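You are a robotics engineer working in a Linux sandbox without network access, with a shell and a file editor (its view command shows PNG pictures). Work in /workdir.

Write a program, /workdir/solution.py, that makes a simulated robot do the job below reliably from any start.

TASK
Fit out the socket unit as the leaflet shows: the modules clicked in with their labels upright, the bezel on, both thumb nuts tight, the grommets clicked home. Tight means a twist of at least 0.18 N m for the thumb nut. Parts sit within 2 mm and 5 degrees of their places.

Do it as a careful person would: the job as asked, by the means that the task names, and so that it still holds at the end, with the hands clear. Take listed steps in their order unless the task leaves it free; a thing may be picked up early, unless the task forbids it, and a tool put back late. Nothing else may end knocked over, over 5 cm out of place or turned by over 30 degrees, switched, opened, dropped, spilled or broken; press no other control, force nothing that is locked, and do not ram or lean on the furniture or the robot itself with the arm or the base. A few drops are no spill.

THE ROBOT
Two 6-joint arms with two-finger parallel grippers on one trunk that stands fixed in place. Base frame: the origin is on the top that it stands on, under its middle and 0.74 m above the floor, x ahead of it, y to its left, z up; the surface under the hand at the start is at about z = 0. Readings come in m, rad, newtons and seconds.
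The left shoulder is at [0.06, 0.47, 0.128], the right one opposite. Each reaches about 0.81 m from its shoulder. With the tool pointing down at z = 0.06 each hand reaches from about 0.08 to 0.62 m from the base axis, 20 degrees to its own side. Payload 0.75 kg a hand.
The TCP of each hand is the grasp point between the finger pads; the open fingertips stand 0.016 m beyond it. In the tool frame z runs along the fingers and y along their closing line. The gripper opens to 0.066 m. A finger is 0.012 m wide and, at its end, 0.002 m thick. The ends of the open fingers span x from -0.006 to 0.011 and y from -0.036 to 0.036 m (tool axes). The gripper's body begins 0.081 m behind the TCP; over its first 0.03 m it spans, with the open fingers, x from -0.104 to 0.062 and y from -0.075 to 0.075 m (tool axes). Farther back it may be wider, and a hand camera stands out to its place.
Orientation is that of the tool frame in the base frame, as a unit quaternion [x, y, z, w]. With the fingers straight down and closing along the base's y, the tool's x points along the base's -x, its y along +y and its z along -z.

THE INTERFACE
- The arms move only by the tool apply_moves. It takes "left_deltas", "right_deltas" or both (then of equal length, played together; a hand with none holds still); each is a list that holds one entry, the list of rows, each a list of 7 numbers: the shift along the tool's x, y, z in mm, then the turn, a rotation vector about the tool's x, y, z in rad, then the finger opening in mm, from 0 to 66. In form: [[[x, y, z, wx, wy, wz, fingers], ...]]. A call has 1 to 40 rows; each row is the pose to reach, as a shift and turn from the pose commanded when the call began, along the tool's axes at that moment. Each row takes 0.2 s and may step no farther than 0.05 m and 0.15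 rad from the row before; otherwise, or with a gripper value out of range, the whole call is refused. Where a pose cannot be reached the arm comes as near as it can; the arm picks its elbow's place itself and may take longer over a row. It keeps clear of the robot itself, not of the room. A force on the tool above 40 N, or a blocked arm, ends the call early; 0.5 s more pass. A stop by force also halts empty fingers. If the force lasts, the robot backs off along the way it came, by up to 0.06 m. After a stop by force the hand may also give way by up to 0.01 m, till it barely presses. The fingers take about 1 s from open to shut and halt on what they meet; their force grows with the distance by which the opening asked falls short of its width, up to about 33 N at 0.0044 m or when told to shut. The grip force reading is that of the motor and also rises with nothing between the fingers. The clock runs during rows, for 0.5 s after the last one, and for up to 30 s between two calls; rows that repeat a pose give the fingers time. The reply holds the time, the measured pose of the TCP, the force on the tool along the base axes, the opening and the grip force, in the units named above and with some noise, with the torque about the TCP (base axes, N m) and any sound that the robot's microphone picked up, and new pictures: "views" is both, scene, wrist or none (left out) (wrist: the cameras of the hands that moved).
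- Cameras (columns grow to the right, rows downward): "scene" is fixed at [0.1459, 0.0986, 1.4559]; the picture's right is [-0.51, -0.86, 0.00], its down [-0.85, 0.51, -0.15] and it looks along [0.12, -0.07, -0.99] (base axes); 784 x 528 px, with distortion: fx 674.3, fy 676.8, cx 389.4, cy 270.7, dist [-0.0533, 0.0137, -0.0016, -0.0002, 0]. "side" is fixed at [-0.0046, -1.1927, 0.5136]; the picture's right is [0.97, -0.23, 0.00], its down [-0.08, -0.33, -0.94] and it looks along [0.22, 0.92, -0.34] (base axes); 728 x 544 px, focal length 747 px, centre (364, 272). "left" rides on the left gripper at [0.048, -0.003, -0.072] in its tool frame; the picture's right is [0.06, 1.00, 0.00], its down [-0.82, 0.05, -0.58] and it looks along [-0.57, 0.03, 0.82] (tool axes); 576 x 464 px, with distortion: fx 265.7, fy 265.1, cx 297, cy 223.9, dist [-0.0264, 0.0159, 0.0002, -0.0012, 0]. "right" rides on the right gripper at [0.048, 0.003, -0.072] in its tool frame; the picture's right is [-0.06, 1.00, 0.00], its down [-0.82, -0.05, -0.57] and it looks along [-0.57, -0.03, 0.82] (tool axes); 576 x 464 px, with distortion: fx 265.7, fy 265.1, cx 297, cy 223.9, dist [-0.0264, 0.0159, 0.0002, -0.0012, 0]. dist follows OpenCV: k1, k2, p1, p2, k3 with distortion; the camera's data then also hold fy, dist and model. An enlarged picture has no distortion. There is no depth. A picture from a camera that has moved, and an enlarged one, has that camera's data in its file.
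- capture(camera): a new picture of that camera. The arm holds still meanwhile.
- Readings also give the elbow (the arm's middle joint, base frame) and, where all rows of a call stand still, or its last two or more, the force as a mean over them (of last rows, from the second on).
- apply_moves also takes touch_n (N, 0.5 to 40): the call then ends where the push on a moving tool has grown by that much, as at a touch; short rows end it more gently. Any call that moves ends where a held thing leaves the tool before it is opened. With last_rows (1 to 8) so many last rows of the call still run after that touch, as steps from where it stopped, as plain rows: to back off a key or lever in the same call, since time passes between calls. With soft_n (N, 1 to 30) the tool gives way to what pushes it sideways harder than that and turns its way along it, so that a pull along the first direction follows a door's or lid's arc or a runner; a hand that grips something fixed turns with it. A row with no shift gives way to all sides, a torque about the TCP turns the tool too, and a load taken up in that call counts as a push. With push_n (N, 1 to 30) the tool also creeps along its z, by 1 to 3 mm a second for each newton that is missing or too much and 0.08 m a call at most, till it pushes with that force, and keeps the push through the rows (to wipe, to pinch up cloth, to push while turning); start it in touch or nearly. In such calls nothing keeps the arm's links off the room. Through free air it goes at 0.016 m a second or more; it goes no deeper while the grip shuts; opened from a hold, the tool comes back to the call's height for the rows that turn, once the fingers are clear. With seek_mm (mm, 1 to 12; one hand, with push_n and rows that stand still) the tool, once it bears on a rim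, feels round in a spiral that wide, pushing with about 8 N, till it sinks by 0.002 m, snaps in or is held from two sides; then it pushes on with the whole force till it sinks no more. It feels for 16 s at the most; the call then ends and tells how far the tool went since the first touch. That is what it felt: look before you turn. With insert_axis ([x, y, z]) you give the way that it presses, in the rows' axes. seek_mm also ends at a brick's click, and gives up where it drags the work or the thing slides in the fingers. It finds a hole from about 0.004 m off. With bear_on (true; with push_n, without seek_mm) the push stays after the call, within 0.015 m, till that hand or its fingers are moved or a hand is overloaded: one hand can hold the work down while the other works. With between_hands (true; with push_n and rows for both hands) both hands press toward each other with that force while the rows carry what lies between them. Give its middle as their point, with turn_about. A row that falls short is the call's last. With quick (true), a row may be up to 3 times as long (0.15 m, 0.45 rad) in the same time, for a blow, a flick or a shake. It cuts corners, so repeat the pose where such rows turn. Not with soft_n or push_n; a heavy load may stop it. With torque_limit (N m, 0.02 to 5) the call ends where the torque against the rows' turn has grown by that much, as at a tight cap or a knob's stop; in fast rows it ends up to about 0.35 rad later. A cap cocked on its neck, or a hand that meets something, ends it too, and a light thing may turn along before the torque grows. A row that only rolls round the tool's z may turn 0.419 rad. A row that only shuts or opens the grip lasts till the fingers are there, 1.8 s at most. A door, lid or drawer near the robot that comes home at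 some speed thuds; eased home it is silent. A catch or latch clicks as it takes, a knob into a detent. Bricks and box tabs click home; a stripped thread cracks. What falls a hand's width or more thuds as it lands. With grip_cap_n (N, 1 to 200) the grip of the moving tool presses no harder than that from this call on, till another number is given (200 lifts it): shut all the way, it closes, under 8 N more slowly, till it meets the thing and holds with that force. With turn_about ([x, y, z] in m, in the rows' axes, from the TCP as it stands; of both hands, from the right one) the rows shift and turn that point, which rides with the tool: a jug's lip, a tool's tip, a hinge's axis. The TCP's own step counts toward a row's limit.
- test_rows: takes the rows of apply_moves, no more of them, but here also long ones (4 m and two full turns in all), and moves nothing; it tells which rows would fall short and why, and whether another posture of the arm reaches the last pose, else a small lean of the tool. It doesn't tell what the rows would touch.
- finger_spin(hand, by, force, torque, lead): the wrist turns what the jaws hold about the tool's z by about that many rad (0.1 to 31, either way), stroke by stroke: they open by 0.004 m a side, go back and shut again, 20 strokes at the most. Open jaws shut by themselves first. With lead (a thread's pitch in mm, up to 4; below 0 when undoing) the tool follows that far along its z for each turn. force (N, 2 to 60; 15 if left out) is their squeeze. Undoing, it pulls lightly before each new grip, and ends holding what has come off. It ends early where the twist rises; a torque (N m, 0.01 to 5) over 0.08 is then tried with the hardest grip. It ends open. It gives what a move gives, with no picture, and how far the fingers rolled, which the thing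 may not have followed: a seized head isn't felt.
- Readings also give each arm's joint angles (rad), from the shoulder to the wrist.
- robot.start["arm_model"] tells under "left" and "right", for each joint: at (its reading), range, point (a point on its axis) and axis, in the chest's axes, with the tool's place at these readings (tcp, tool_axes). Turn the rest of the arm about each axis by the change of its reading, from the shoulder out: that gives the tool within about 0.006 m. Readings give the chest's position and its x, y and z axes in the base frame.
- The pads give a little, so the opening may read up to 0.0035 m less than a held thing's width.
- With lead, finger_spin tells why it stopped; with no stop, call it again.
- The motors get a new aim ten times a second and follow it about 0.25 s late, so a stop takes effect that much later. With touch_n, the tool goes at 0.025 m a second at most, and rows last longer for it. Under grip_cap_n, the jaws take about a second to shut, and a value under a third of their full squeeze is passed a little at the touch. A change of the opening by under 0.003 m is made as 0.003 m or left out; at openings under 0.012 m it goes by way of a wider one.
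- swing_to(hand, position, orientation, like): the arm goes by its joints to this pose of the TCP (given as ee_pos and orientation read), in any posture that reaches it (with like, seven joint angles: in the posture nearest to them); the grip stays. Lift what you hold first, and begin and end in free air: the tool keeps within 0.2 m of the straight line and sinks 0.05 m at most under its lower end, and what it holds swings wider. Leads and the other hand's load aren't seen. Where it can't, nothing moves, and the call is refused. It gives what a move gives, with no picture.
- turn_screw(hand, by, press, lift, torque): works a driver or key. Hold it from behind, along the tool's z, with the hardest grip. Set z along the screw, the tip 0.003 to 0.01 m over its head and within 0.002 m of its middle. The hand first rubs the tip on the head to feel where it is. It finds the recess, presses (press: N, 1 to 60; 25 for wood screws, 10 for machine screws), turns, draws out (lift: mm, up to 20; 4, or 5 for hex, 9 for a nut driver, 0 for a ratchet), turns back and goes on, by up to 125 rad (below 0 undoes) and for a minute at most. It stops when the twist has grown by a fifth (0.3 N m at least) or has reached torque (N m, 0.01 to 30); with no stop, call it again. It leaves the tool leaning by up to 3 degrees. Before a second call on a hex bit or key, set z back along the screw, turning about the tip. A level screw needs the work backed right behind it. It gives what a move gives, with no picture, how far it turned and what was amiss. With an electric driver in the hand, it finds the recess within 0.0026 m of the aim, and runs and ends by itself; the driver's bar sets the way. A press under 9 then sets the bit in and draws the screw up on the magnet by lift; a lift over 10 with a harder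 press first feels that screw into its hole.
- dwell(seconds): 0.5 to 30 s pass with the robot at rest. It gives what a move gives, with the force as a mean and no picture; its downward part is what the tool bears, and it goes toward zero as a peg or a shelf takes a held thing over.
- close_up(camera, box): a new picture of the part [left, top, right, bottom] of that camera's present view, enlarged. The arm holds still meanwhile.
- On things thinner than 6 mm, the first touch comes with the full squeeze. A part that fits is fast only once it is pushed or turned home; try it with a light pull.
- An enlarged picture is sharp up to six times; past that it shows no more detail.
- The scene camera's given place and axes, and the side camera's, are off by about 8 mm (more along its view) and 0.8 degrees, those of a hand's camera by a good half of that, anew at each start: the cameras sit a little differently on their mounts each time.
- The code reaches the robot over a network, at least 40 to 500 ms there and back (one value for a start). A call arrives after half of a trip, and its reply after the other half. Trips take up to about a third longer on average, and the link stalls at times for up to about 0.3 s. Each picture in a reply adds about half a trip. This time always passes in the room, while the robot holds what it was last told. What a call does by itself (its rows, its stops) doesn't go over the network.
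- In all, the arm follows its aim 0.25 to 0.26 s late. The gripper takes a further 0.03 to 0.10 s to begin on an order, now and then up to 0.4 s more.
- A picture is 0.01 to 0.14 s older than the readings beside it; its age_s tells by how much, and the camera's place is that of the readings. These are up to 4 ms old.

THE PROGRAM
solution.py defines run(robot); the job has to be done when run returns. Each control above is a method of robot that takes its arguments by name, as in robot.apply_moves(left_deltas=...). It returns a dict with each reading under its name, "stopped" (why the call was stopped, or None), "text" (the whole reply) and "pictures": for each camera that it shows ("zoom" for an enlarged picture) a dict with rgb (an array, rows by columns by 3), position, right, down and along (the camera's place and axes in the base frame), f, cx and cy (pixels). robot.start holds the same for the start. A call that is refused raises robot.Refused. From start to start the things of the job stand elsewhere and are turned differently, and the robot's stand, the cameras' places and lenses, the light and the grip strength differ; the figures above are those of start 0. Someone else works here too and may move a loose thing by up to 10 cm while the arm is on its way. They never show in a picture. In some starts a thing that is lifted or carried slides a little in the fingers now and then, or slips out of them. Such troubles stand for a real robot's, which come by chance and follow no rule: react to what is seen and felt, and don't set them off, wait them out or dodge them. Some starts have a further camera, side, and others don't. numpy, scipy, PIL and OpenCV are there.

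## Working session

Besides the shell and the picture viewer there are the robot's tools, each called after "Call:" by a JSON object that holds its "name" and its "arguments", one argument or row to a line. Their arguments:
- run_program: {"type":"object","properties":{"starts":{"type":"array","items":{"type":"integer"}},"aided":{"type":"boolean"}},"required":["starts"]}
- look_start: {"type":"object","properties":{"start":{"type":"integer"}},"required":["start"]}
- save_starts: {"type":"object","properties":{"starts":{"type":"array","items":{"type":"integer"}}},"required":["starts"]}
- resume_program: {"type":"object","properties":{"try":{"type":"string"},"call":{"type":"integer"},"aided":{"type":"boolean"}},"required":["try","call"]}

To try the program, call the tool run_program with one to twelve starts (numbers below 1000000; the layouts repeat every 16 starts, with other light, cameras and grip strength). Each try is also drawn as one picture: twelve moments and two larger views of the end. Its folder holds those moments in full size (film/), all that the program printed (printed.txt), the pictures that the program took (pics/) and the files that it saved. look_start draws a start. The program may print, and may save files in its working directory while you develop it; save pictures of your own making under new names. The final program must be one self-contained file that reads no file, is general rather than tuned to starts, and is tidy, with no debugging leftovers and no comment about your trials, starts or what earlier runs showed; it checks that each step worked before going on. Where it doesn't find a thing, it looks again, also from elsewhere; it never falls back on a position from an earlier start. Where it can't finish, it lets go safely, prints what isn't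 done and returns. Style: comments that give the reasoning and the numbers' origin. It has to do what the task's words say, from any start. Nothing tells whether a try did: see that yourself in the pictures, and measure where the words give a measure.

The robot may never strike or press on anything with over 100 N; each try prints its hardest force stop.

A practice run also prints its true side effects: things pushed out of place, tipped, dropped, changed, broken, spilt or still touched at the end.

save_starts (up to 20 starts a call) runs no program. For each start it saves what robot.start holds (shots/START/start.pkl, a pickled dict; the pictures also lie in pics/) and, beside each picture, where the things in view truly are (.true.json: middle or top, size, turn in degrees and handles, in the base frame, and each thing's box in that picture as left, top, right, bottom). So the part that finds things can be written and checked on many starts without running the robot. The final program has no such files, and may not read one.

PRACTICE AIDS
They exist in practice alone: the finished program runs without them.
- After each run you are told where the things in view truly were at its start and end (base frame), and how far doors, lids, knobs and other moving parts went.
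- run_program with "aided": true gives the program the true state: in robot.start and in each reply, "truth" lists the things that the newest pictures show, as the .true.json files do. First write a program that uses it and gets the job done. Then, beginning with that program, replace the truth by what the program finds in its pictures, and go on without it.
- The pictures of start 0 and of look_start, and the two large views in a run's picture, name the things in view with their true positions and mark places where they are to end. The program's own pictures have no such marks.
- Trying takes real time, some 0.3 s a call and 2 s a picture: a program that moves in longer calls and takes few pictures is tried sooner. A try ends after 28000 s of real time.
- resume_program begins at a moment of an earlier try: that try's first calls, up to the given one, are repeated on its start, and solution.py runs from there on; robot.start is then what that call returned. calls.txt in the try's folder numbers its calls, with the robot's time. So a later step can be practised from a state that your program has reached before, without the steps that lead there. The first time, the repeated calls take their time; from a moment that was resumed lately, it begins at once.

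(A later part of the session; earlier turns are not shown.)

```bash
cd /workdir; cat src/d_arm.py src/e_parts.py
```

```text
# ---------------------------------------------------------------- moving an arm

# The hand cameras' poses in the tool frame, as the robot reckons them.
MOUNTS = {"left": shift(0.0475, -0.0029, -0.0716) @ turn([-0.4900, -0.4616, 1.4595]),
          "right": shift(0.0475, 0.0029, -0.0716) @ turn([-0.4685, -0.4981, 1.5747])}
TIP = 16 * MM               # the fingertips stand this far beyond the TCP
WIDE = 66 * MM              # the gripper's full opening


# Behind the fingers (tool frame, mm): their rail, the camera, the bracket opposite it, the wrist.
HAND_BODY = [slab(56, 152, -115, -80), slab(32, 44, -110, -60, 46), slab(96, 48, -155, -80, -69),
             drum(80, -230, -110, sides=8)]


def finger_prisms(opening):
    """The two wedge-shaped fingers in the tool frame."""
    finger = np.vstack([slab(56, 24, -62, -44, 0, 15), slab(13, 3, 16, 16, 0, 1.5)[:4]]) + Y * opening / 2
    return [finger, finger * (1, -1, 1)]


class Mishap(Exception):
    """A step didn't go as planned; the part in hand has to be seen to afresh."""


class Arm(Camera):
    """One arm: where its tool truly is, and moves that allow for its sag and friction.

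    The true joint angles are the read ones plus offsets, which calibrate() finds. A joint comes to
    rest at aim + sag - band when it was moving up, and at aim + sag + band when it was moving down.
    """
    STIFFNESS = np.array([43, 265, 227, 35, 50, 10])        # N m a radian, from the readings under load

    def __init__(self, robot, name):
        super().__init__(robot, name)
        self.chain = Chain(robot.start["arm_model"][name], robot.start["chest position"])
        self.offsets, self.mount = np.zeros(6), MOUNTS[name]
        self.learnt = np.zeros((2, 6))          # what is to be added to the usual sag and band
        self.clicks = 0                         # how many have been heard during its moves
        self.read(robot.start)
        self.aim, self.asked = self.q, WIDE
        self.adrift = True                      # whether the commanded pose is known only roughly
        self.load = self.grasp = self.hold = None       # what it holds, how, and its pose in the tool frame

    def read(self, reply):
        T = shift(np.array(reply[self.name + "_ee_pos"], float))
        T[:3, :3] = Rotation.from_quat(reply[self.name + "_orientation"]).as_matrix()
        self.q = self.chain.inverse(T)
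        self.opening = reply[self.name + "_gripper_width"]
        self.force = np.array(reply[self.name + "_contact_force"], float)
        self.twist = -T[:3, 2] @ reply[self.name + "_moment"]       # what resists a clockwise roll
        self.reply, self.clicks = reply, self.clicks + ("snap" in reply["text"])

    @property
    def pose(self):
        return self.chain.pose(self.q + self.offsets)

    def joints(self, T):
        return (self.chain.inverse(T) - self.offsets + np.pi) % (2 * np.pi) - np.pi

    def play(self, q):
        """Sag and band (rad); both grow with the lever that the arm's weight has about each joint."""
        T, points, axes = self.chain.forward(q)
        weights = np.array([[0, 0, 0], [.35, .35, .3], [0, .6, .4], [0, 0, 1], [0, 0, 1], [0, 0, 0]])
        lever = np.cross(weights @ [points[2], points[4], T[:3, 3]] - points, axes)[:, 2]
        usual = np.array([lever * (0, 50, 42, 33, 20, 0), (2.5, 4.5, 3, 3, 3.5, 3.5) + np.abs(lever) * (0, 25, 20, 10, 0, 0)])
        return usual / 1000 + self.learnt

    def learn(self, sense):
        """After a move through free air, the joints that moved tell their sag and their friction."""
        sag, band = self.play(self.q)
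        miss = (self.q - (self.aim + sag - sense * band)) * np.abs(sense)
        self.learnt = np.clip(self.learnt + (0.35 * miss, -0.2 * miss * sense), [[-0.012], [-0.003]], [[0.012], [0.005]])

    def send(self, aims, opening=None, **options):
        """Command these joint angles one after another, in as many rows and calls as that takes."""
        self.asked = self.asked if opening is None else opening
        stops = [self.aim, *aims]
        aims = np.vstack([way_between(a, b) for a, b in zip(stops, stops[1:])])
        for batch in np.array_split(aims, np.ceil(len(aims) / 24)):     # 24 rows turn by less than half a turn
            steps = inv(self.chain.pose(self.aim)) @ self.chain.pose(batch)
            self.play_rows([(*step[:3, 3] / MM, *rotvec(step)) for step in steps], batch[-1], **options)

    def play_rows(self, rows, aim, **options):
        rows = [[float(v) for v in (*row, self.asked / MM)] for row in rows]
        self.note(self.robot.apply_moves(**{self.name + "_deltas": [rows]}, **options), aim)

    def note(self, reply, aim):
        """Take in the reply to a move. After a stop, the robot holds the arm where it has got to."""
        self.read(reply)
        self.aim = aim
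        if reply["stopped"]:
            self.lose_aim()
            raise Mishap(f"the {self.name} arm was stopped: {reply['stopped']}")

    def lose_aim(self):
        self.aim, self.adrift = self.q - self.play(self.q)[0], True

    def roll(self, angle, **options):
        """Turn the wrist alone to that angle, in the long rows that are allowed for this."""
        by = angle - self.aim[5]
        angles = np.linspace(0, by, 2 + int(abs(by) / 0.41))[1:]
        self.play_rows([(0, 0, 0, 0, 0, a) for a in angles], np.r_[self.aim[:5], angle], **options)

    def seek(self):
        """Let the robot feel round for a hole under the load; the height tells whether it found one."""
        with contextlib.suppress(Mishap):
            self.grip(0, rows=2, push_n=6, seek_mm=4, insert_axis=(-self.chain.pose(self.aim)[2, :3]).tolist())
        self.lose_aim()

    def follow(self, goals, free=True, **options):
        """Lead the joints through these angles; each is aimed past its goal by its friction."""
        last, aims, sense = self.q, [], np.zeros(6)
        for goal in goals:
            moves = np.abs(goal - last) > 0.7e-3
            sense = np.where(moves, np.sign(goal - last), sense)
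            last = np.where(moves, goal, last)
            sag, band = self.play(goal)
            aims.append(goal - sag + sense * band)
        self.send(aims, **options)
        if free and not self.adrift:
            # Sag and friction explain up to 0.02 rad. Near its own body the robot silently cuts a move short.
            if np.abs(self.q - goals[-1]).max() > 0.02: P('   MISS', self.q - goals[-1])
            if np.abs(self.q - goals[-1]).max() > 0.03:
                self.lose_aim()
                raise Mishap(f"the {self.name} arm fell short of its goal")
            self.learn(sense)

    def allows(self, T, opening):
        """Whether the robot lets the tool go to T; it keeps the hand some 30 mm from the arm's own base."""
        if norm((T[:3, 3] - self.chain.shoulder)[:2]) > 0.27:
            return True
        rows, spin = [], np.zeros(3)
        for step in inv(self.chain.pose(self.aim)) @ self.chain.pose(np.linspace(self.aim, self.joints(T), 20)):
            vector = rotvec(step)       # past half a turn, the long way round keeps the rows in step
            spin = min(vector, vector * (1 - 2 * np.pi / (norm(vector) + 1e-9)), key=lambda v: norm(v - spin))
            rows.append([float(v) for v in (*step[:3, 3] / MM, *spin, min(opening, WIDE) / MM)])
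        short = re.search(r"fall short: row ([\d, ]+)", self.robot.test_rows(**{self.name + "_deltas": [rows]})["text"])
        return not short or str(len(rows)) not in short.group(1)

    def line(self, T, step=30 * MM, **options):
        """A straight move of the tool."""
        start = self.pose
        way = gap(start, T)
        count = int(np.ceil(max(norm(way[:3]) / step, norm(way[3:]) / (3.3 * step), 1)))
        goals = np.array([self.joints(nudge(start, way * (k + 1) / count)) for k in range(count)])
        low, high = self.chain.limits.T
        if np.abs(np.diff([self.q, *goals], axis=0)).max() > 1 or (np.clip(goals[-1], low, high) != goals[-1]).any():
            raise Mishap(f"the {self.name} arm's joints don't allow that move")
        self.follow(goals, **options)

    def settle(self, T, within):
        """Correct until it is that close to its place.

        The joints step by 1.5 mrad, which is up to 0.8 mm for the large ones. So the last bit is
        left to the wrist, whose short lever gives fine steps for a tilt too slight to matter.
        """
        for _ in range(6):
            if self.miss(T) < within:
                break
            goal = self.joints(T)
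            if self.miss(T) < 2 * MM and abs(gap(self.pose, T)[2]) < 1.5 * MM:
                _, points, axes = self.chain.forward(self.q + self.offsets)
                corners = carry(self.pose, self.corners())
                levers = np.stack([(np.cross(axes[k], corners - points[k]) * (1, 1, 0.2)).ravel() for k in (3, 4, 5)])
                goal = self.q + np.r_[0, 0, 0, np.linalg.lstsq(levers.T, self.misses(T).ravel(), rcond=None)[0]]
            self.follow([goal])
        return self.miss(T)

    def bear(self, T, force):
        """Push the fingertips straight down with some newtons, the tool being held up at about T.

        A deeper aim alone would also bend the wrist, whose side force jams a part in its hole.
        """
        q = self.joints(T)
        _, points, axes = self.chain.forward(q + self.offsets)
        bend = force * np.cross(carry(T, Z * TIP) - points, axes)[:, 2] / self.STIFFNESS
        sag, band = self.play(q)
        aim = q - sag + bend + band * np.tanh(bend / band)
        self.send(np.linspace(self.aim, aim, 6)[1:])

    def corners(self):
        """The corners of the load, or else round the fingertips, in the tool frame."""
        return carry(self.hold, self.load.shape.corners) if self.load else cube(Z * TIP, 0.012)

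    def misses(self, T):
        """How far each of them is from where it would be with the tool at T; height matters less."""
        return (carry(T, self.corners()) - carry(self.pose, self.corners())) * (1, 1, 0.2)

    def miss(self, T):
        return norm(self.misses(T)).max()

    def swing(self, q):
        """A long move by the joints; it also makes the commanded pose known again after a stop."""
        sense = np.sign(q - self.q) * (np.abs(q - self.q) > 0.02)
        sag, band = self.play(q)
        aim = q - sag + sense * band
        T = self.chain.pose(aim)
        self.note(self.robot.swing_to(hand=self.name, position=T[:3, 3].tolist(),
                                      orientation=Rotation.from_matrix(T[:3, :3]).as_quat().tolist(),
                                      like=np.insert(aim * self.chain.sense, 2, 0.0).tolist()), aim)
        self.adrift = False

    def grip(self, opening, rows=1, **options):
        """Set the fingers' opening (m) with the arm at rest."""
        self.send([self.aim] * rows, min(opening, WIDE), **options)

    def holds(self):
        """Whether the shut fingers stand as far apart as the load is wide; the pads give by up to 3.5 mm."""
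        return -5 * MM < self.opening - self.grasp.width < 2.5 * MM

    def frame(self):
        return View(self.first, self.pose @ self.mount)

    def view(self, picture):
        """A picture of this hand's camera, placed by the calibrated arm."""
        q = self.chain.inverse(given_pose(picture) @ inv(MOUNTS[self.name]))
        tool = self.chain.pose(q + self.offsets)
        view = View(picture, tool @ self.mount, placed(tool, map(planes_of, finger_prisms(self.opening))), self.gains)
        view.q, view.tool = q, tool
        return view

    def shadow(self):
        """Solids that hold the whole arm with room to spare, for what it may hide."""
        T, joints, _ = self.chain.forward(self.q + self.offsets)
        links = [np.vstack([cube(joints[k], 0.06), cube(joints[k + 1], 0.06)]) for k in (1, 2)]
        hand = carry(T, np.vstack([*HAND_BODY, *finger_prisms(0.07)]) * (1.15, 1.15, 1))
        return [planes_of(corners) for corners in (*links, hand)]


# ---------------------------------------------------------------- the parts (as measured, in mm)

HOUSING_TOP, CAP, MODULE_HEIGHT = 45 * MM, 9 * MM, 39 * MM
BIG_BAYS = [(x, 23.5) for x in (-46, 0, 46)]
SMALL_BAYS = [(23 * (k - 2.5), -23.5) for k in range(6)]
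STUDS = [(-100, -32), (100, -32)]
CABLE_HOLES = [(-100, 26), (100, 26)]


class Grasp:
    """The tool's pose in a part's frame, and the width between the fingers.

    The fingers close along the part's y turned by yaw, lean about that line, and have the middle
    of their tips at the anchor. Flipped, the hand is turned half round.
    """

    def __init__(self, anchor, width, yaw, lean, flip):
        self.width, self.yaw, self.lean, self.flip = width * MM, yaw, lean, flip
        self.pose = (shift(np.multiply(anchor, MM)) @ turn(Z * yaw * DEG) @ turn(Y * lean * DEG) @ DOWN
                     @ turn(Z * flip * np.pi) @ shift(-Z * TIP))


def grasps_round(widths, depth, height):
    """Grasps from all round a part; widths gives, for each yaw, its width at the top and at the foot."""
    grasps = []
    for yaw, (top, foot) in widths.items():
        for lean, flip in itertools.product((0, 12, 22, 32, 48, 57, 62, 90, 122, 150, 180), (0, 1)):
            # The lower corner of a leaning fingertip, 6 mm from its middle, keeps to the depth.
            z = -depth + 6 * np.sin(lean * DEG) if lean < 40 else -min(depth - 1, height / 2)
            anchor, width = ((0, 0, z), top) if lean < 110 else ((0, 0, min(10 - height, -height / 3)), foot)
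            grasps += [Grasp(anchor, width, yaw, side * lean, flip) for side in (1, -1)[:1 + (0 < lean < 180)]]
    return grasps


class Kind:
    """A shape with its telling colour, the ways it can rest on the table and the ways to hold it.

    rests are poses over the table's origin, upright first. After a turn about its z by the
    period (degrees) its outline is the same, and after one by each of `same` the whole part is.
    entry is how far above its seat it first meets its bay, hole or stud, perch how far above it
    it then comes to rest by its weight, and pushes are the ways to set the fingertips on or round it.
    """

    def __init__(self, shape, colour, tips=(), period=360, same=(0,), grasps=(), lift=0.0,
                 entry=0.0, perch=0.0, pushes=()):
        self.shape, self.colour, self.period, self.grasps = shape, colour, period, list(grasps)
        self.entry, self.perch, self.pushes = entry * MM, perch * MM, pushes
        self.same = [turn(Z * angle * DEG) for angle in same]
        self.rests = []
        for vector in ((0, 0, 0), *tips):
            R = turn(np.multiply(vector, DEG))
            x, y, _ = carry(R, shape.middle)
            self.rests.append(shift(-x, -y, lift - carry(R, shape.corners)[:, 2].min()) @ R)

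    def rested(self, T):
        """The nearest pose in which it would truly rest on the table."""
        rest = max(self.rests, key=lambda rest: rest[2, :3] @ T[2, :3])
        M = T[:3, :3] @ rest[:3, :3].T
        x, y, _ = carry(T, self.shape.middle)
        return shift(x, y, 0) @ turn(Z * np.arctan2(M[1, 0] - M[0, 1], M[0, 0] + M[1, 1])) @ rest

    def headings(self, rest, step):
        """That rest at all headings that look different."""
        span = self.period if abs(rest[2, 2]) > 0.9 else 360
        return [turn(Z * angle * DEG) @ rest for angle in np.arange(0, span, step)]


def housing_shape():
    """Its origin is the middle of its top, and y points to the row of big bays."""
    box = slab(250, 124, -45, 0)
    edges = edges_of(box)
    for place in CABLE_HOLES:
        edges += rim(drum(24.5, 0, -0.7, *place, sides=16))
    for place in BIG_BAYS + SMALL_BAYS:
        edges += rim(slab(42.5 if place in BIG_BAYS else 19.5, 41.5, 0, -0.7, *place))
    ends = np.array([(x, y, 0) for x in (-119, -80, 80, 119) for y in (-54, -18, 2, 54)]) * MM
    holes = np.array([(x, y + 4 * k, 0) for x, y in CABLE_HOLES + SMALL_BAYS for k in (-1, 0, 1)]) * MM
    studs = [drum(6, 0, 20, *place, sides=8) for place in STUDS]
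    shape = Shape([box, *studs], edges, [("grey", ends), ("dark", holes)], step=5 * MM)
    shape.solids[0] = planes_of(slab(250, 124, -45, -2))        # so as not to hide the bevelled mouths
    return shape


def pushes_on(opening, yaws):
    return [Grasp((0, 0, 0), opening, yaw, 0, flip) for yaw in yaws for flip in (0, 1)]


def module_kind(width, colour, pushes, marks=(), face=(), same=(0,)):
    """A cap on a body that is 3.3 mm narrower; the origin is the middle of the face."""
    cap, body = slab(width, 44.8, -8.9, 0), slab(width - 3.3, 41.5, -39, -8.9)
    paint = [("dark" if face else colour, skin(cap, 5 * MM)), ("dark", skin(body, 9 * MM)), *face]
    shape = Shape([cap, body], edges_of(cap) + edges_of(body)[4:] + list(marks), paint)
    # Lying on a side, it rests on the cap's edge and the body's foot, 3 degrees from level.
    return Kind(shape, colour, [(0, 87, 0), (87, 0, 0), (180, 0, 0)], 180, same,
                grasps_round({0: (44.8, 41.5), 90: (width, width - 3.3)}, 8, 39), entry=30, perch=11, pushes=pushes)


def nut_kind():
    body, top = drum(28, -12.2, -1.5), drum(26.2, -14, 0)
    shape = Shape([np.vstack([body, top])], edges_of(body) + rim(top) + rim(drum(6.4, 0, 0, sides=10)),
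                  [("brass", skin(body, 5 * MM) * (1, 1, 1.1) + Z * 1.7 * MM)])
    return Kind(shape, "brass", [(0, 90, 0)], 1, range(0, 360, 30),
                grasps_round({0: (28, 28)}, 10, 14), entry=11, perch=6, pushes=pushes_on(38, range(0, 180, 30)))


def grommet_kind():
    flange, top, stem = drum(33.9, -8.2, -1.3), drum(32.2, -1, 0), drum(23.3, -28, -8.2)
    edges = edges_of(flange) + rim(top) + rim(drum(15.5, 0, 0, sides=12)) + rim(drum(23.3, 0, -27))
    shape = Shape([np.vstack([flange, top[24:]]), stem], edges,
                  [("dark", np.vstack([skin(drum(33.9, -8.2, 0), 6 * MM), skin(stem, 8 * MM)]))])
    return Kind(shape, "dark", [(0, 75, 0), (180, 0, 0)], 1, range(0, 360, 30),
                grasps_round({0: (33.9, 23.3)}, 8, 28), entry=20, perch=1, pushes=pushes_on(20, range(0, 180, 30)))


def bezel_kind():
    rails = ([slab(260, 21, -8, 0, 0, side * 57.5) for side in (-1, 1)]
             + [slab(60.5, 136, -8, 0, side * 99.75, 0) for side in (-1, 1)])
    edges = edges_of(slab(260, 136, -8, 0)) + edges_of(slab(139, 93.8, -8, 0))
    for hole, stud in zip(CABLE_HOLES, STUDS):
        edges += rim(drum(24.9, 0, 0, *hole, sides=16)) + rim(drum(7, 0, 0, *stud, sides=8))
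    # The mirror images of the cable holes are solid, which tells its two ends apart.
    spots = [(x, y, 0) for x in (-121, -80, -40, 0, 40, 80, 121) for y in (-57, 57)]
    spots += [(x + k, -22, 0) for x, _ in CABLE_HOLES for k in (-7, 0, 7)]
    shape = Shape(rails, edges, [("light", np.array(spots) * MM)], step=5 * MM)
    # Only the long rails (21 mm) can be held. Its rest is 14 mm high, and its lowest millimetre is bevelled.
    grasps = [Grasp((x, side * 57.5, -7.3 + 6 * np.sin(abs(lean) * DEG)), 21, 0, lean, flip)
              for x in (0, -20, 20) for side in (-1, 1) for lean in (0, -12, 12, -22, 22, -32, 32) for flip in (0, 1)]
    return Kind(shape, "light", grasps=grasps, lift=15 * MM, entry=19, pushes=pushes_on(WIDE / MM, range(0, 180, 30)))


def leaflet_shape():
    """A 420 x 297 mm sheet that leans back on a stand; the origin is under the middle of its lower edge."""
    lean = shift(0, 0, LEAFLET_FOOT) @ turn(X * LEAFLET_SLOPE)
    sheet = carry(lean, slab(420, 297, -2, 0, 0, 148.5))
    border = carry(lean, np.array([(x, y, 0) for x in np.linspace(-206, 206, 9) for y in (4, 293)]) * MM)
    shape = Shape([np.vstack([sheet, sheet * (1, 1, 0)])], rim(sheet), [("light", border)], step=8 * MM)
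    shape.prisms = [carry(lean, slab(424, 30, -60, 0, 0, y)) for y in range(10, 300, 28)]     # a ramp in steps
    return shape


def carton_shape():
    box = slab(260, 200, -110, 0)
    return Shape([box], edges_of(box) + rim(slab(260, 50, 0, 0))[::2], [("card", skin(box, 40 * MM))], step=8 * MM)


LEAFLET_FOOT, LEAFLET_SLOPE = 8 * MM, 60 * DEG
HOUSING, BEZEL = Kind(housing_shape(), "grey"), bezel_kind()
NUT, GROMMET = nut_kind(), grommet_kind()
LEAFLET, CARTON = Kind(leaflet_shape(), "light"), Kind(carton_shape(), "card", period=180)
REST = Kind(Shape([slab(14, 152, -14, 0, x) for x in (-80, 80)] + [slab(172, 14, -14, 0)],
                  rim(slab(172, 150, 0, 0))), "card")
MAINS = module_kind(45.3, "light", pushes_on(20, range(0, 180, 30)), rim(drum(38, 0, 0)), same=(0, 180))
# The fingers pass the switch's rocker, which mustn't be pressed, by 4 mm on either side.
SWITCH = module_kind(45.3, "red", pushes_on(37.5, [90]), rim(slab(29.5, 21.4, 0, 0, 0, -5.2)),
                     [("red", np.array([(x, y, 0) for x in (-10, -3, 3, 10) for y in (-12, -8, -3, 2)]) * MM)])
SWITCH.period = 360
LABELLED = {"green": "charging", "orange": "laptop", "purple": "video",
            "blue": "blue network", "yellow": "yellow network", "pink": "audio"}


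class Thing:
    """One thing of the job: where it is known to be, and where it belongs in the housing's frame."""

    def __init__(self, name, kind, place=None, top=0.0):
        self.name, self.kind, self.shape, self.place = name, kind, kind.shape, place
        self.seat = None if place is None else shift(*np.multiply(place, MM), top)
        self.pose = None            # None while it has to be looked for
        self.lift = None            # once it has been put into its place: how far it stands over its seat
        self.clicked = self.fitted = False
        self.watched = False        # whether the scene camera has seen it where it is
        self.read = False           # whether its face has told which way round it is
        self.tried = collections.Counter()      # for an arm and a grasp, what their failures add to their cost

    def solids(self):
        return placed(self.pose, self.shape.solids)

    def middle(self):
        return carry(self.pose, self.shape.middle)

    def around(self, margin, pose=None):
        """Points that enclose it with a margin, for an enlarged picture."""
        corners = carry(self.pose if pose is None else pose, self.shape.corners)
        return np.vstack([corners + step for step in cube(0, margin)])


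def parts_list():
    """The parts in the order of the leaflet's steps; every label is to be on the side of the big bays."""
    return ([Thing("first mains module", MAINS, BIG_BAYS[0], CAP),
             Thing("second mains module", MAINS, BIG_BAYS[1], CAP),
             Thing("switch module", SWITCH, BIG_BAYS[2], CAP)]
            + [Thing(name + " module", module_kind(22.3, colour, pushes_on(28, [0])), bay, CAP)
               for (colour, name), bay in zip(LABELLED.items(), SMALL_BAYS)]
            + [Thing("bezel", BEZEL, (0, 0), 9 * MM)]
            + [Thing(name + " thumb nut", NUT, stud, 23 * MM) for name, stud in zip(("first", "second"), STUDS)]
            + [Thing(name + " grommet", GROMMET, hole, 17 * MM)
               for name, hole in zip(("first", "second"), CABLE_HOLES)])
```

```bash
cd /workdir; cat src/f_cal.py src/g_bench.py
```

```text
# ---------------------------------------------------------------- room to move

# The robot's own stand, measured in its pictures: the foot and the leaning pole, and the arms' bases.
STAND = ([drum(102, 0, 38), drum(74, 0, 95, -8)]
         + [drum(46, 0, z + 40, -0.36 * (z - 50), sides=12) for z in range(90, 500, 20)]
         + [prism for y in (-470, 470)
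            for prism in (drum(205, 0, 20, 60, y), drum(135, 0, 85, 60, y), drum(110, 0, 180, 60, y))])


class Relief:
    """How high a point has to be, over each millimetre of the table, to keep clear of all obstacles."""
    MARGINS = (3, 7, 12, 24)        # mm: for fingertips, fingers, the hand's body, and with room to spare
    CORNER, SIZE = np.array([-400, -800]), (1300, 1600)

    def __init__(self, prisms, left, right):
        self.maps = np.empty((4, *self.SIZE), np.int16)
        prisms = sorted((p / MM for p in prisms), key=lambda p: p[:, 2].max())
        for heights, margin in zip(self.maps, self.MARGINS):
            heights[:] = min(margin, 9)
            for prism in prisms:
                foot = cv2.convexHull(np.round(prism[:, :2] - self.CORNER)[:, ::-1].astype(np.int32))
                top = int(prism[:, 2].max()) + margin
                cv2.fillConvexPoly(heights, foot, top)
                cv2.polylines(heights, [foot], True, top, 2 * margin)
        self.maps[:, :, :int(right / MM) - self.CORNER[1]] = 2000
        self.maps[:, :, int(left / MM) - self.CORNER[1]:] = 2000

    def spare(self, poses, points, ranks):
        """For each pose, the least height (m) to spare under points that ride with it."""
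        world = (np.float32(poses[:, :3, :3] / MM) @ np.float32(points.T)) + np.float32(poses[:, :3, 3:] / MM)
        row, column = (np.clip(world[:, k] - self.CORNER[k] + 0.5, 0, self.SIZE[k] - 1).astype(np.int32)
                       for k in (0, 1))
        return (world[:, 2] - self.maps[ranks, row, column]).min(axis=1) * MM


@functools.cache
def hand_points(opening):
    """Points all over the hand (opening in mm), and which of the margins each has to keep."""
    fingers = []
    for prism in finger_prisms(opening * MM):
        base, tip = prism[4:8], prism[8:]
        for share in (0, 0.08, 0.18, 0.3, 0.45, 0.6, 0.8, 1):
            ring = tip + (base - tip) * share
            fingers += [*ring, *(ring + np.roll(ring, 1, axis=0)) / 2]
    body = np.vstack([outline(prism, 18 * MM) for prism in HAND_BODY[:3]] + [HAND_BODY[3]])
    body = body[(body[:, 2] > -0.1) | (np.abs(body[:, 0]) > 0.03) | (np.abs(body[:, 1]) > 0.07)]
    points = np.vstack([fingers, body])
    return points, np.digitize(-points[:, 2], (0.0, 0.055))


def reachable(arm, q):
    """Whether joint angles keep clear of the limits, of a stretched elbow and of a straight wrist."""
    low, high = arm.chain.limits.T
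    return (((q > low + 0.05) & (q < high - 0.05)).all(axis=-1)
            & (q[..., 2] > 0.5) & (q[..., 2] < 2.98) & (q[..., 4] > 0.3) & (np.abs(q[..., 3]) < 2.0))


# ---------------------------------------------------------------- calibration

# What the robot's description leads one to expect of six joint offsets and of the camera's mount.
USUAL_ERRORS = np.array([.02, .007, .007, .05, .04, .06, .003, .003, .005, .006, .006, .006])


def viewpoints(arm, housing, relief, count):
    """Postures from which pictures of the housing tell the most about the arm's errors."""
    random = np.random.default_rng(0)
    poses = []
    for _ in range(2500):
        R = turn(np.r_[random.normal(0, 0.35, 2), 0]) @ turn(Z * random.uniform(-np.pi, np.pi)) @ DOWN
        # The fingers hide the picture's lower part, so the housing is put above its middle.
        sight = np.array([random.uniform(-0.35, -0.1), random.uniform(-0.3, 0.3), 1]) * random.uniform(0.2, 0.27)
        if -(R[:3, :3] @ sight)[2] > 0.82 * norm(sight):        # from lower down, bevels falsify its edges
            poses.append(shift(housing[:3, 3] - R[:3, :3] @ (arm.mount[:3, 3] + sight)) @ R)
    poses = np.array(poses)
    q = arm.joints(poses)
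    q = q[reachable(arm, q) & (np.abs(q[:, 3]) < 1.3) & (relief.spare(poses, hand_points(66)[0], 3) > 0.02)]
    T, points, axes = arm.chain.forward(q)
    # How the housing seems to move with each error, in units of what a picture resolves.
    eye, axes_of_tool = (T @ arm.mount)[:, None, :3, 3], np.swapaxes(T[:, :3, :3], 1, 2)
    effects = np.concatenate([np.concatenate(pair, axis=2) for pair in (
        (np.cross(axes, housing[:3, 3] - points), axes), (axes_of_tool, 0 * axes_of_tool),
        (np.cross(axes_of_tool, housing[:3, 3] - eye), axes_of_tool))], axis=1)
    effects = np.concatenate([effects * USUAL_ERRORS[:, None], np.tile(0.03 * np.eye(6)[[0, 1, 5]], (len(q), 1, 1))], axis=1)
    effects /= (4e-4, 4e-4, 6e-4, 5e-3, 5e-3, 2e-3)
    gains, known, chosen = effects @ np.swapaxes(effects, 1, 2), np.eye(15), []
    for _ in range(count):
        worth = np.linalg.slogdet(known + gains)[1]
        worth[chosen] = 0
        chosen.append(int(worth.argmax()))
        known = known + gains[chosen[-1]]
    return sorted(q[chosen], key=lambda joints: joints[5])


def sight_housing(view, shape, housing, sure):
    """The housing in a hand's picture; before any calibration it may seem 50 mm and 8 degrees off."""
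    turns, radius = ((-2, 0, 2), 0.025) if sure else (np.arange(-12, 13, 2), 0.07)
    found = search(view, shape, [housing @ turn(Z * a * DEG) for a in turns], radius, scale=700)
    fits = []
    for _, T in found[:1 if sure else 3]:
        # The bays' edges lie close together, so the coarse rounds start from several distances.
        for depth in (0,) if sure else (-0.012, 0, 0.012):
            start = shift(depth * view.pose[:3, 2]) @ T
            fits.append(refine([view], shape, start, doubt([10] * 3, [4] * 3),
                               widths=np.array([4, 3, 2, 1.2, 0.6, 0.3, 0.2]) * MM))
    return max(fits, key=lambda fit: fit.support, default=Fit(housing))


def solve_calibration(sightings, housing):
    """Joint offsets and camera mounts under which all sightings agree on one level housing.

    sightings holds, for each arm, a list of views with the housing's fit in the camera's frame.
    Gives the housing's pose, and for each arm how badly each sighting agrees (1 is usual).
    """
    arms = [arm for arm in sightings if sightings[arm]]
    floor = doubt([0.3] * 3, [0.12] * 3)
    weights = {arm: np.array([np.linalg.cholesky(np.linalg.inv(np.linalg.inv(fit.information) + floor)).T
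                              for _, fit in sightings[arm]]) for arm in arms}

    def unpack(x):
        return nudge(housing, np.r_[x[:2], 0, 0, 0, x[2]]), x[3:].reshape(-1, 12)

    def misses(arm, error, pose):
        q = np.array([view.q for view, _ in sightings[arm]])
        seen = np.array([fit.pose for _, fit in sightings[arm]])
        found = arm.chain.pose(q + error[:6]) @ nudge(MOUNTS[arm.name], error[6:]) @ seen
        turns = Rotation.from_matrix(found[:, :3, :3] @ pose[:3, :3].T).as_rotvec()
        return np.einsum("nij,nj->ni", weights[arm], np.c_[found[:, :3, 3] - pose[:3, 3], turns])

    def residual(x):
        pose, errors = unpack(x)
        return np.concatenate([x[:3] / (0.02, 0.02, 0.03), (errors / USUAL_ERRORS).ravel(),
                               *(misses(arm, error, pose).ravel() for arm, error in zip(arms, errors))])

    pose, errors = unpack(least_squares(residual, 3 + 12 * len(arms), rounds=6))
    for arm, error in zip(arms, errors):
        arm.offsets, arm.mount = error[:6], nudge(MOUNTS[arm.name], error[6:])
    return pose, {arm: norm(misses(arm, error, pose)) / np.sqrt(6) for arm, error in zip(arms, errors)}


# ---------------------------------------------------------------- finding things

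TABLE = np.stack(np.meshgrid(np.arange(-0.1, 0.68, 0.004), np.arange(-0.68, 0.68, 0.004), [0.014],
                             indexing="ij"), axis=-1)[:, :, 0]
SURE = 0.6          # a search's score is above 0.7 on the thing itself, and below 0.5 on others


def likely_places(view, kind, others):
    """Places on the table that stand out by the kind's colour, the likeliest first."""
    colours = sample(view.rgb, view.project(TABLE))
    share, wood = (colour_map(colours, name) * (view.margin(TABLE) > 0) for name in (kind.colour, "wood"))
    response = (cv2.blur(share, (5, 5)) - cv2.blur(share, (21, 21))) * np.minimum(2 * cv2.blur(wood, (25, 25)), 1)
    places = []
    for _ in range(60):
        row, column = np.unravel_index(response.argmax(), response.shape)
        if response[row, column] < 0.08 or len(places) == 5:
            break
        if view.clear(TABLE[row, column][None], [*view.blockers, *others], -5 * MM)[0]:
            places.append(TABLE[row, column])
        cv2.circle(response, (int(column), int(row)), 8, 0, -1)
    return places


def fit_near(view, thing, poses, radius, others):
    """The best fit of a thing near one of these poses on the table: its score and its pose."""
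    shape = thing.shape
    size = norm(shape.corners - shape.middle).max()
    scale, alone = np.clip(60 / size, 600, 1800), size < 0.05
    others = [planes for planes in others if view.hides(planes, carry(poses[0], shape.middle), size + radius)]
    found = [T for _, T in search(view, shape, poses, radius, others, scale, alone)[:3]]
    # Edges that lie close together can be mixed up, so narrower rounds from other distances follow.
    starts = [(T, 2) for T in found] + [(shift(depth * MM * view.pose[:3, 2]) @ T, 1)
                                        for T in found[:1] for depth in (0, -3, 3)]
    best = (0.0, poses[0])
    for k, (T, width) in enumerate(starts):
        if k >= len(found) and not 0.35 < best[0] < 0.75:
            break
        # It rests on the table, so only a camera's errors make it seem tilted or at another height.
        # From afar, the size of a small thing tells next to nothing about its height.
        tilt, rise = 0.2 if alone else 0.6, 0.2 if alone and view.depth(T[:3, 3]) > 0.6 else 3
        T = refine([view], shape, T, doubt([5, 5, rise], [tilt, tilt, 5]), thing.kind.rested(T), others,
                   widths=np.geomspace(width, 0.2, 5) * MM).pose
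        best = max([best, *search(view, shape, [T], 0.0, others, scale, alone)], key=lambda result: result[0])
    return best


def swivelled(thing, pose, angles):
    """A pose turned by each of some angles (degrees) about the upright through the thing's middle."""
    middle = carry(pose, thing.shape.middle)
    return [shift(middle) @ turn(Z * a * DEG) @ shift(-middle) @ pose for a in angles]


def fit_anywhere(view, thing, middle, radius, others=()):
    """A large thing, looked for at all headings within a radius of a point."""
    poses = [shift(*middle, 0) @ T for T in thing.kind.headings(thing.kind.rests[0], 5)]
    poses = [T for T in poses if view.shows(thing.shape, T, thing.shape.points).sum() > 0.3 * len(thing.shape.points)]
    found = search(view, thing.shape, poses, radius, scale=300) if poses else []
    return max((fit_near(view, thing, swivelled(thing, T, (0, -3, 3)), 0.025, others) for _, T in found[:4]),
               key=lambda result: result[0], default=(0.0, None))


class Bench:
    """What is known of the table, and the moves and looks that keep it up to date."""

    def __init__(self, robot):
        self.robot = robot
        self.scene = Camera(robot, "scene")
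        self.arms = [Arm(robot, "left"), Arm(robot, "right")]
        self.housing = Thing("housing", HOUSING)
        self.parts = parts_list()
        self.bezel = next(part for part in self.parts if part.kind is BEZEL)
        self.scenery = []

    def loose(self):
        """The things that lie on the table by themselves."""
        held = [arm.load for arm in self.arms]
        return [self.housing] + [part for part in self.parts if part.lift is None and part not in held]

    def known(self, but=None):
        return [thing for thing in self.loose() + self.scenery if thing.pose is not None and thing is not but]

    def solids(self, but=None):
        return [planes for thing in self.known(but) for planes in thing.solids()]

    def assembly(self, but=None):
        """The shape of the housing with all that has been put into it."""
        shape = HOUSING.shape
        for part in self.parts:
            if part.lift is not None and part is not but:
                shape = shape.joined(part.shape, raised(part.seat, part.lift))
        return shape

    def relief(self, but=None):
        prisms = [carry(thing.pose, prism) for thing in self.known(but) for prism in thing.shape.prisms]
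        # Walls may stand at the table's ends, so the hands stay near the span of the shoulders and the parts.
        ys = [thing.middle()[1] for thing in self.loose() if thing.pose is not None]
        return Relief(STAND + prisms, max([0.55] + [y + 0.1 for y in ys]), min([-0.55] + [y - 0.1 for y in ys]))

    # ------------------------------------------------------------ travel

    def travel(self, arm, T):
        """Take the tool to T by the lowest of several ways that clears everything, load included."""
        for other in self.arms:
            if other is not arm:
                self.park(other)
        self.route(arm, arm.joints(T))

    def route(self, arm, goal):
        if arm.adrift:
            arm.swing(arm.q)
        relief = self.relief()
        points, ranks = hand_points(round(max(arm.opening, arm.asked) / MM))
        if arm.load:
            load = carry(arm.hold, np.vstack([outline(prism, 12 * MM) for prism in arm.load.shape.prisms]))
            points, ranks = np.vstack([points, load]), np.r_[ranks, np.ones(len(load), int)]

        def lifted(q, height):
            T = raised(arm.chain.pose(q + arm.offsets), height)
            for _ in range(12):         # higher up the reach is shorter, so draw in till it is enough
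                if reachable(arm, arm.joints(T)):
                    return arm.joints(T)
                T[:2, 3] += (hub[:2, 3] - T[:2, 3]) * 0.15
            return q

        hub = shift(0.3, 0.5 * arm.chain.shoulder[1], 0.22) @ DOWN
        ways = [[]] + [[lifted(arm.q, h), lifted(goal, h)] for h in (0.03, 0.06, 0.1, 0.16)]
        # A turn of the wrist that sweeps too near something is made over the middle of the arm's own side.
        ways += [[way[0], *(np.r_[arm.joints(hub)[:5], q[5]] for q in way), way[1]] for way in ways[2:]]
        best = None
        for way in ways:
            stops = [arm.q, *way, goal]
            path = np.vstack([way_between(a, b) for a, b in zip(stops, stops[1:])])
            fine = np.vstack([path, (path[1:] + path[:-1]) / 2]) + arm.offsets
            poses = arm.chain.pose(fine)
            # Between its ends a way has to keep the next wider margins.
            ends = np.minimum(*(norm(fine - arm.offsets - q) for q in (arm.q, goal))) < 0.12
            spare = np.where(ends, relief.spare(poses, points, ranks), relief.spare(poses, points, ranks + 1)).min()
            if best is None or spare > best[0]:
                best = (spare, path)
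            if spare > 0.008:
                break
        if best[0] < -0.02:
            raise Mishap(f"the {arm.name} arm has no clear way")
        arm.follow(best[1])

    def parking(self, arm):
        """High over its own base, an arm hides nothing and is out of the other one's way."""
        return arm.joints(shift(0.21, 0.96 * arm.chain.shoulder[1], 0.33) @ DOWN)

    def park(self, arm):
        if norm(arm.q - self.parking(arm)) > 0.2:
            self.route(arm, self.parking(arm))

    # ------------------------------------------------------------ looking

    def overview(self, points=None):
        view = self.scene.look(points)
        view.blockers = [planes for arm in self.arms for planes in arm.shadow()]
        return view

    def spot(self, thing, wide, look):
        """Look for a thing in a wide view, and check the likeliest places in enlarged ones."""
        others, kind = self.solids(thing), thing.kind
        thing.read = False
        if kind in (HOUSING, BEZEL):
            score, pose = fit_anywhere(wide, thing, (0.28, 0.0), 0.38)
            if score > 0.5:
                score, pose = fit_near(look(thing.around(0.02, pose)), thing, [pose], 0.01, others)
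            thing.pose = pose if score > SURE else None
            return
        for place in likely_places(wide, kind, others + list(map(planes_of, STAND))):
            view = look(cube(place, 0.045))
            poses = [shift(*place[:2], 0) @ T for rest in kind.rests for T in kind.headings(rest, 10)]
            score, pose = fit_near(view, thing, poses, 0.028, others)
            if score > SURE:
                thing.pose = pose
                return

    def find(self):
        """Look for all things whose places aren't known: from above, then with the hands' cameras."""
        def missing():
            # Large things come first and dark ones last, when the modules' dark bodies are accounted for.
            return sorted((t for t in self.loose() if t.pose is None),
                          key=lambda t: (t.kind not in (HOUSING, BEZEL), t.kind.colour == "dark"))

        if missing():
            for arm in self.arms:
                self.park(arm)
            wide = self.overview()
            for thing in missing():
                self.spot(thing, wide, self.overview)
                thing.watched = thing.pose is not None
        for arm in self.arms:
            for bearing, reach in itertools.product((0, 45, 90), (0.22, 0.4)):
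                if missing() and not arm.load:
                    way = turn(-Z * np.sign(arm.chain.shoulder[1]) * bearing * DEG)
                    self.travel(arm, shift(arm.chain.shoulder * (1, 1, 0)) @ way @ shift(reach, 0, 0.22)
                                @ turn(Y * 0.3) @ DOWN)
                    wide = arm.look()
                    for thing in missing():
                        self.spot(thing, wide, arm.look)

    def undisturbed(self):
        """Whether all that the scene camera can see is still in its place; what isn't counts as lost."""
        wide = self.overview()
        for thing in self.loose():
            if thing.pose is None or not thing.watched:
                continue
            shape, others = thing.shape, self.solids(thing)
            around = carry(thing.pose, (shape.points - shape.middle) * 1.3 + shape.middle)
            if wide.open_to(around).mean() < 0.9:
                continue
            if fit_near(wide, thing, [thing.pose], 0.012, others)[0] < SURE:
                view = self.overview(thing.around(0.02))
                if fit_near(view, thing, swivelled(thing, thing.pose, (0, -5, 5)), 0.012, others)[0] < SURE - 0.1:
                    thing.pose = None
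        return all(thing.pose is not None for thing in self.loose() if thing.watched)

    # ------------------------------------------------------------ getting ready

    def survey(self):
        """Find the housing and what stands round the work, calibrate on the housing, find the parts."""
        for arm in self.arms:
            arm.swing(self.parking(arm))
        wide = self.overview()
        self.spot(self.housing, wide, self.overview)
        if self.housing.pose is None:
            raise Mishap("the housing wasn't found")
        for kind, middle in ((LEAFLET, (0.62, 0.0)), (CARTON, (0.62, 0.4)), (CARTON, (0.62, -0.4))):
            thing = Thing("scenery", kind)
            score, thing.pose = fit_anywhere(wide, thing, middle, 0.25)
            self.scenery += [thing] if score > 0.45 else []
        self.calibrate()
        # The scene camera's error is what makes the housing seem to be elsewhere.
        view = self.overview(self.housing.around(0.04))
        lever = np.eye(6)
        lever[:3, 3:] = np.cross(np.eye(3), self.housing.pose[:3, 3] - view.pose[:3, 3]).T
        _, pose = fit_near(view, self.housing, swivelled(self.housing, self.housing.pose, (0, -2, 2)), 0.04, ())
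        seen = refine([view], HOUSING.shape, pose, lever @ doubt([8, 8, 12], [0.6] * 3) @ lever.T, self.housing.pose)
        self.scene.fix = self.housing.pose @ inv(seen.pose)
        for thing in self.scenery:
            thing.pose = level(self.scene.fix @ thing.pose, thing.pose[2, 3])
        self.housing.watched = True
        self.find()
        if self.bezel.pose is not None:
            self.scenery.append(Thing("bezel rest", REST))
            self.scenery[-1].pose = level(self.bezel.pose, 14 * MM)

    def calibrate(self):
        """The hands truly lie up to 7 degrees from where they are read; the housing serves as a gauge."""
        sightings = {arm: [] for arm in self.arms}
        shape, housing = HOUSING.shape, level(self.housing.pose, HOUSING_TOP)

        def sight(arm, view, sure):
            fit = sight_housing(view, shape, housing, sure)
            fit.pose = inv(view.pose) @ fit.pose
            return [(view, fit)] if fit.support > 0.45 else []

        for arm in self.arms:
            for q in viewpoints(arm, housing, self.relief(), 9):
                sure = len(sightings[arm]) > 1
                with contextlib.suppress(Mishap):       # a picture from near there does as well
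                    self.travel(arm, arm.chain.pose(q + arm.offsets))
                sightings[arm] += sight(arm, arm.look(carry(housing, shape.corners * 1.1) if sure else None), sure)
                if sightings[arm]:
                    housing, _ = solve_calibration(sightings, housing)
            self.park(arm)
        # The first pictures were read with poor knowledge, so all are read again, and odd ones left out.
        for arm in self.arms:
            views, sightings[arm] = [view for view, _ in sightings[arm]], []
            for view in views:
                view.pose = arm.chain.pose(view.q + arm.offsets) @ arm.mount
                view.blockers = placed(view.pose @ inv(arm.mount), map(planes_of, finger_prisms(arm.opening)))
                sightings[arm] += sight(arm, view, True)
        housing, misses = solve_calibration(sightings, housing)
        sightings = {arm: [s for s, miss in zip(sightings[arm], misses[arm]) if miss < 2.5] for arm in self.arms}
        self.housing.pose, misses = solve_calibration(sightings, housing)
        self.misses = misses
```

```bash
cd /workdir; cat src/h_plan.py src/j_run.py
```

```text
# ---------------------------------------------------------------- which hand, which grasp, by which way

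HOVER = 55 * MM             # over a grasp, so that the fingertips and their load pass over all loose parts
GAPE = 14 * MM              # how much wider than a part the fingers open round it
REGRASP = 3.0               # the cost of setting a part down to take it anew; an awkward grasp costs 1 to 2


def awkwardness(arm, relief, tools, opening):
    """A cost for each of some poses of the tool: infinite where the arm can't come down to it."""
    q = arm.joints(tools)
    costs = np.full(len(tools), np.inf)
    able = np.flatnonzero(reachable(arm, q) & reachable(arm, arm.joints(raised(tools, HOVER))))
    points, ranks = hand_points(round(min(opening, WIDE) / MM))
    for chunk in np.array_split(able, 1 + len(able) // 500):
        spare = relief.spare(tools[chunk], points, ranks)
        chunk, spare = chunk[spare > 0], spare[spare > 0]
        cramped = relief.spare(tools[chunk], points, ranks + 1) < np.minimum(spare, 0.01) - 0.014
        _, _, elbow, forearm, bend, roll = q[chunk].T
        costs[chunk] = (0.6 * (1 + tools[chunk, 2, 2]) + 0.8 * cramped + np.maximum(0.5 - spare / 0.008, 0)
                        + 0.15 * forearm ** 2 + 0.02 * roll ** 2 + 2 * np.maximum(np.abs(roll) - 2.7, 0)
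                        + 2 * np.maximum(0.9 - elbow, 0) + 2 * np.maximum(elbow - 2.7, 0)
                        + 2 * np.maximum(0.6 - bend, 0))
    return costs


class Plan:
    """The cheapest way to bring a part to its seat, if need be by free spots where it is taken anew.

    A module that lies on its side has to be stood up in that way, and a part that the housing's
    nearer arm can't reach is passed on. Tables of costs run over poses, arms and grasps.
    """

    def __init__(self, bench, part):
        self.arms, self.part, self.kind = bench.arms, part, part.kind
        self.relief, self.housing = bench.relief(but=part), bench.housing.pose

    def costs(self, poses, grasps, same, gape=GAPE):
        """The table of costs, and for each entry which of the turns in `same` gives it."""
        tools = np.array(poses)[:, None, None] @ np.array(same)[:, None] @ np.array([g.pose for g in grasps])
        # The fingers close level, and the hand comes from at least 25 degrees above the table.
        fair = (np.abs(tools[..., 2, 1]) < 0.2) & (tools[..., 2, 2] < -0.42)
        widths = np.array([g.width for g in grasps])
        table = np.full((len(self.arms), *fair.shape), np.inf)
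        for (arm, costs), width in itertools.product(zip(self.arms, table), set(widths)):
            chosen = fair & (widths == width)
            if chosen.any():
                costs[chosen] = awkwardness(arm, self.relief, tools[chosen], width + gape)
        return np.swapaxes(table.min(axis=2), 0, 1), np.swapaxes(table.argmin(axis=2), 0, 1)

    def seats(self):
        """While its face hasn't been read, a part may as well be the other way round."""
        same = self.kind.same
        return same if self.part.read or len(same) > 1 else [np.eye(4), turn(Z * np.pi)]

    def finishing(self, grasps):
        """The cost of fitting it from each grasp; it is let go before the fingers meet its neighbours."""
        lift = min(18 * MM, self.kind.entry - 5 * MM)
        costs, which = self.costs([raised(self.housing @ self.part.seat, lift)], grasps, self.seats(), 8 * MM)
        lean = np.abs([g.lean for g in grasps])
        return np.where(lean > (0 if self.kind is NUT else 32), np.inf, costs[0] + lean / 25), which[0]

    def spots(self, rests):
        """Poses on the table with free room round them."""
        size = norm((self.part.shape.corners - self.part.shape.middle)[:, :2]).max()
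        places = np.array([shift(x, y, 0.01) for x in np.arange(0.1, 0.52, 0.05) for y in np.arange(-0.4, 0.41, 0.05)])
        disc = np.vstack([drum(2 * size / MM * share, 0, 0)[:24] for share in (0.3, 0.6, 0.8, 1)])
        bases = np.min([norm(places[:, :2, 3] - arm.chain.shoulder[:2]) for arm in self.arms], axis=0)
        places = places[(self.relief.spare(places, disc, 3) > 0) & (bases > 0.24)]
        return [raised(place, -0.01) @ turn(Z * angle * DEG) @ rest for place in places for rest in rests
                for angle in range(0, 1 if self.kind.period == 1 and abs(rest[2, 2]) > 0.9 else 360, 30)]

    def outlooks(self):
        """Ever fuller answers to what is left to pay from each grasp and from each spot."""
        held = self.finishing(self.kind.grasps)[0]
        yield held, [], np.zeros(0)
        for rests in (self.kind.rests[:1], self.kind.rests):
            spots = self.spots(rests)
            if spots:
                costs = self.costs(spots, self.kind.grasps, self.kind.same)[0]
                # The arms are best known near the housing, and the way on from there is short.
                costs += 1.5 * norm(np.array(spots)[:, :2, 3] - self.housing[:2, 3])[:, None, None]
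                for _ in range(3):
                    lying = REGRASP + (costs + held).min(axis=(1, 2))
                    held = np.minimum(held, (costs + lying[:, None, None]).min(axis=0))
                yield held, spots, lying

    def taking(self):
        """The arm, the grasp, and the tool's pose in the part's frame, with which to take the part."""
        pose, grasps = self.kind.rested(self.part.pose), self.kind.grasps
        costs, which = (table[0] for table in self.costs([pose], grasps, self.kind.same))
        for (held, _, _), good in zip(self.outlooks(), (REGRASP, 1e3, 1e3)):
            total = costs + held + [[self.part.tried[arm, grasp] for grasp in grasps] for arm in self.arms]
            for a, g in zip(*np.unravel_index(np.argsort(total, axis=None)[:40], total.shape)):
                way = self.kind.same[which[a, g]] @ grasps[g].pose
                if total[a, g] < good and self.arms[a].allows(raised(pose @ way, -3 * MM), grasps[g].width + GAPE):
                    return self.arms[a], grasps[g], way
        raise Mishap(f"no way was found to take the {self.part.name} to its place")

    def bringing(self, arm):
        """Where the arm is to bring what it holds: a turn of its seat, or else None and a spot."""
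        grasp, a = copy.copy(arm.grasp), self.arms.index(arm)
        grasp.pose = inv(arm.hold)
        direct, which = (table[a, 0] for table in self.finishing([grasp]))
        direct = direct if self.part.read else np.inf
        for _, spots, lying in self.outlooks() if direct > REGRASP else ():
            if spots:
                costs, turns = (table[:, a, 0] for table in self.costs(spots, [grasp], self.kind.same))
                k = (costs + lying).argmin()
                if costs[k] + lying[k] < direct:
                    return None, spots[k] @ self.kind.same[turns[k]]
                if direct < np.inf:
                    break
        if direct == np.inf:
            raise Mishap(f"no place was found for the {self.part.name}")
        return self.kind.same[which], None

    def nearest_spot(self, arm):
        """Any free spot where the arm can set down what it holds."""
        grasp = copy.copy(arm.grasp)
        grasp.pose = inv(arm.hold)
        spots = self.spots(self.kind.rests)
        if spots:
            costs, turns = (table[:, self.arms.index(arm), 0] for table in self.costs(spots, [grasp], self.kind.same))
            k = (costs + 3 * norm(np.array(spots)[:, :3, 3] - arm.pose[:3, 3])).argmin()
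            if costs[k] < np.inf:
                return spots[k] @ self.kind.same[turns[k]]
        raise Mishap(f"no place was found for the {self.part.name}")


def run(robot):
    fitter = Fitter(robot)
    try:
        fitter.survey()
        # The leaflet's steps build on each other, so none is begun unless those before it are done.
        for part in fitter.parts:
            fitter.fit(part)
            if not part.fitted:
                break
    except (Mishap, robot.Refused) as mishap:
        print(f"Giving up: {mishap}.")
    fitter.leave()
    left = [part.name for part in fitter.parts if not part.fitted]
    print("Not done: " + ", ".join(left) + "." if left else "The socket unit is fitted out.")
```

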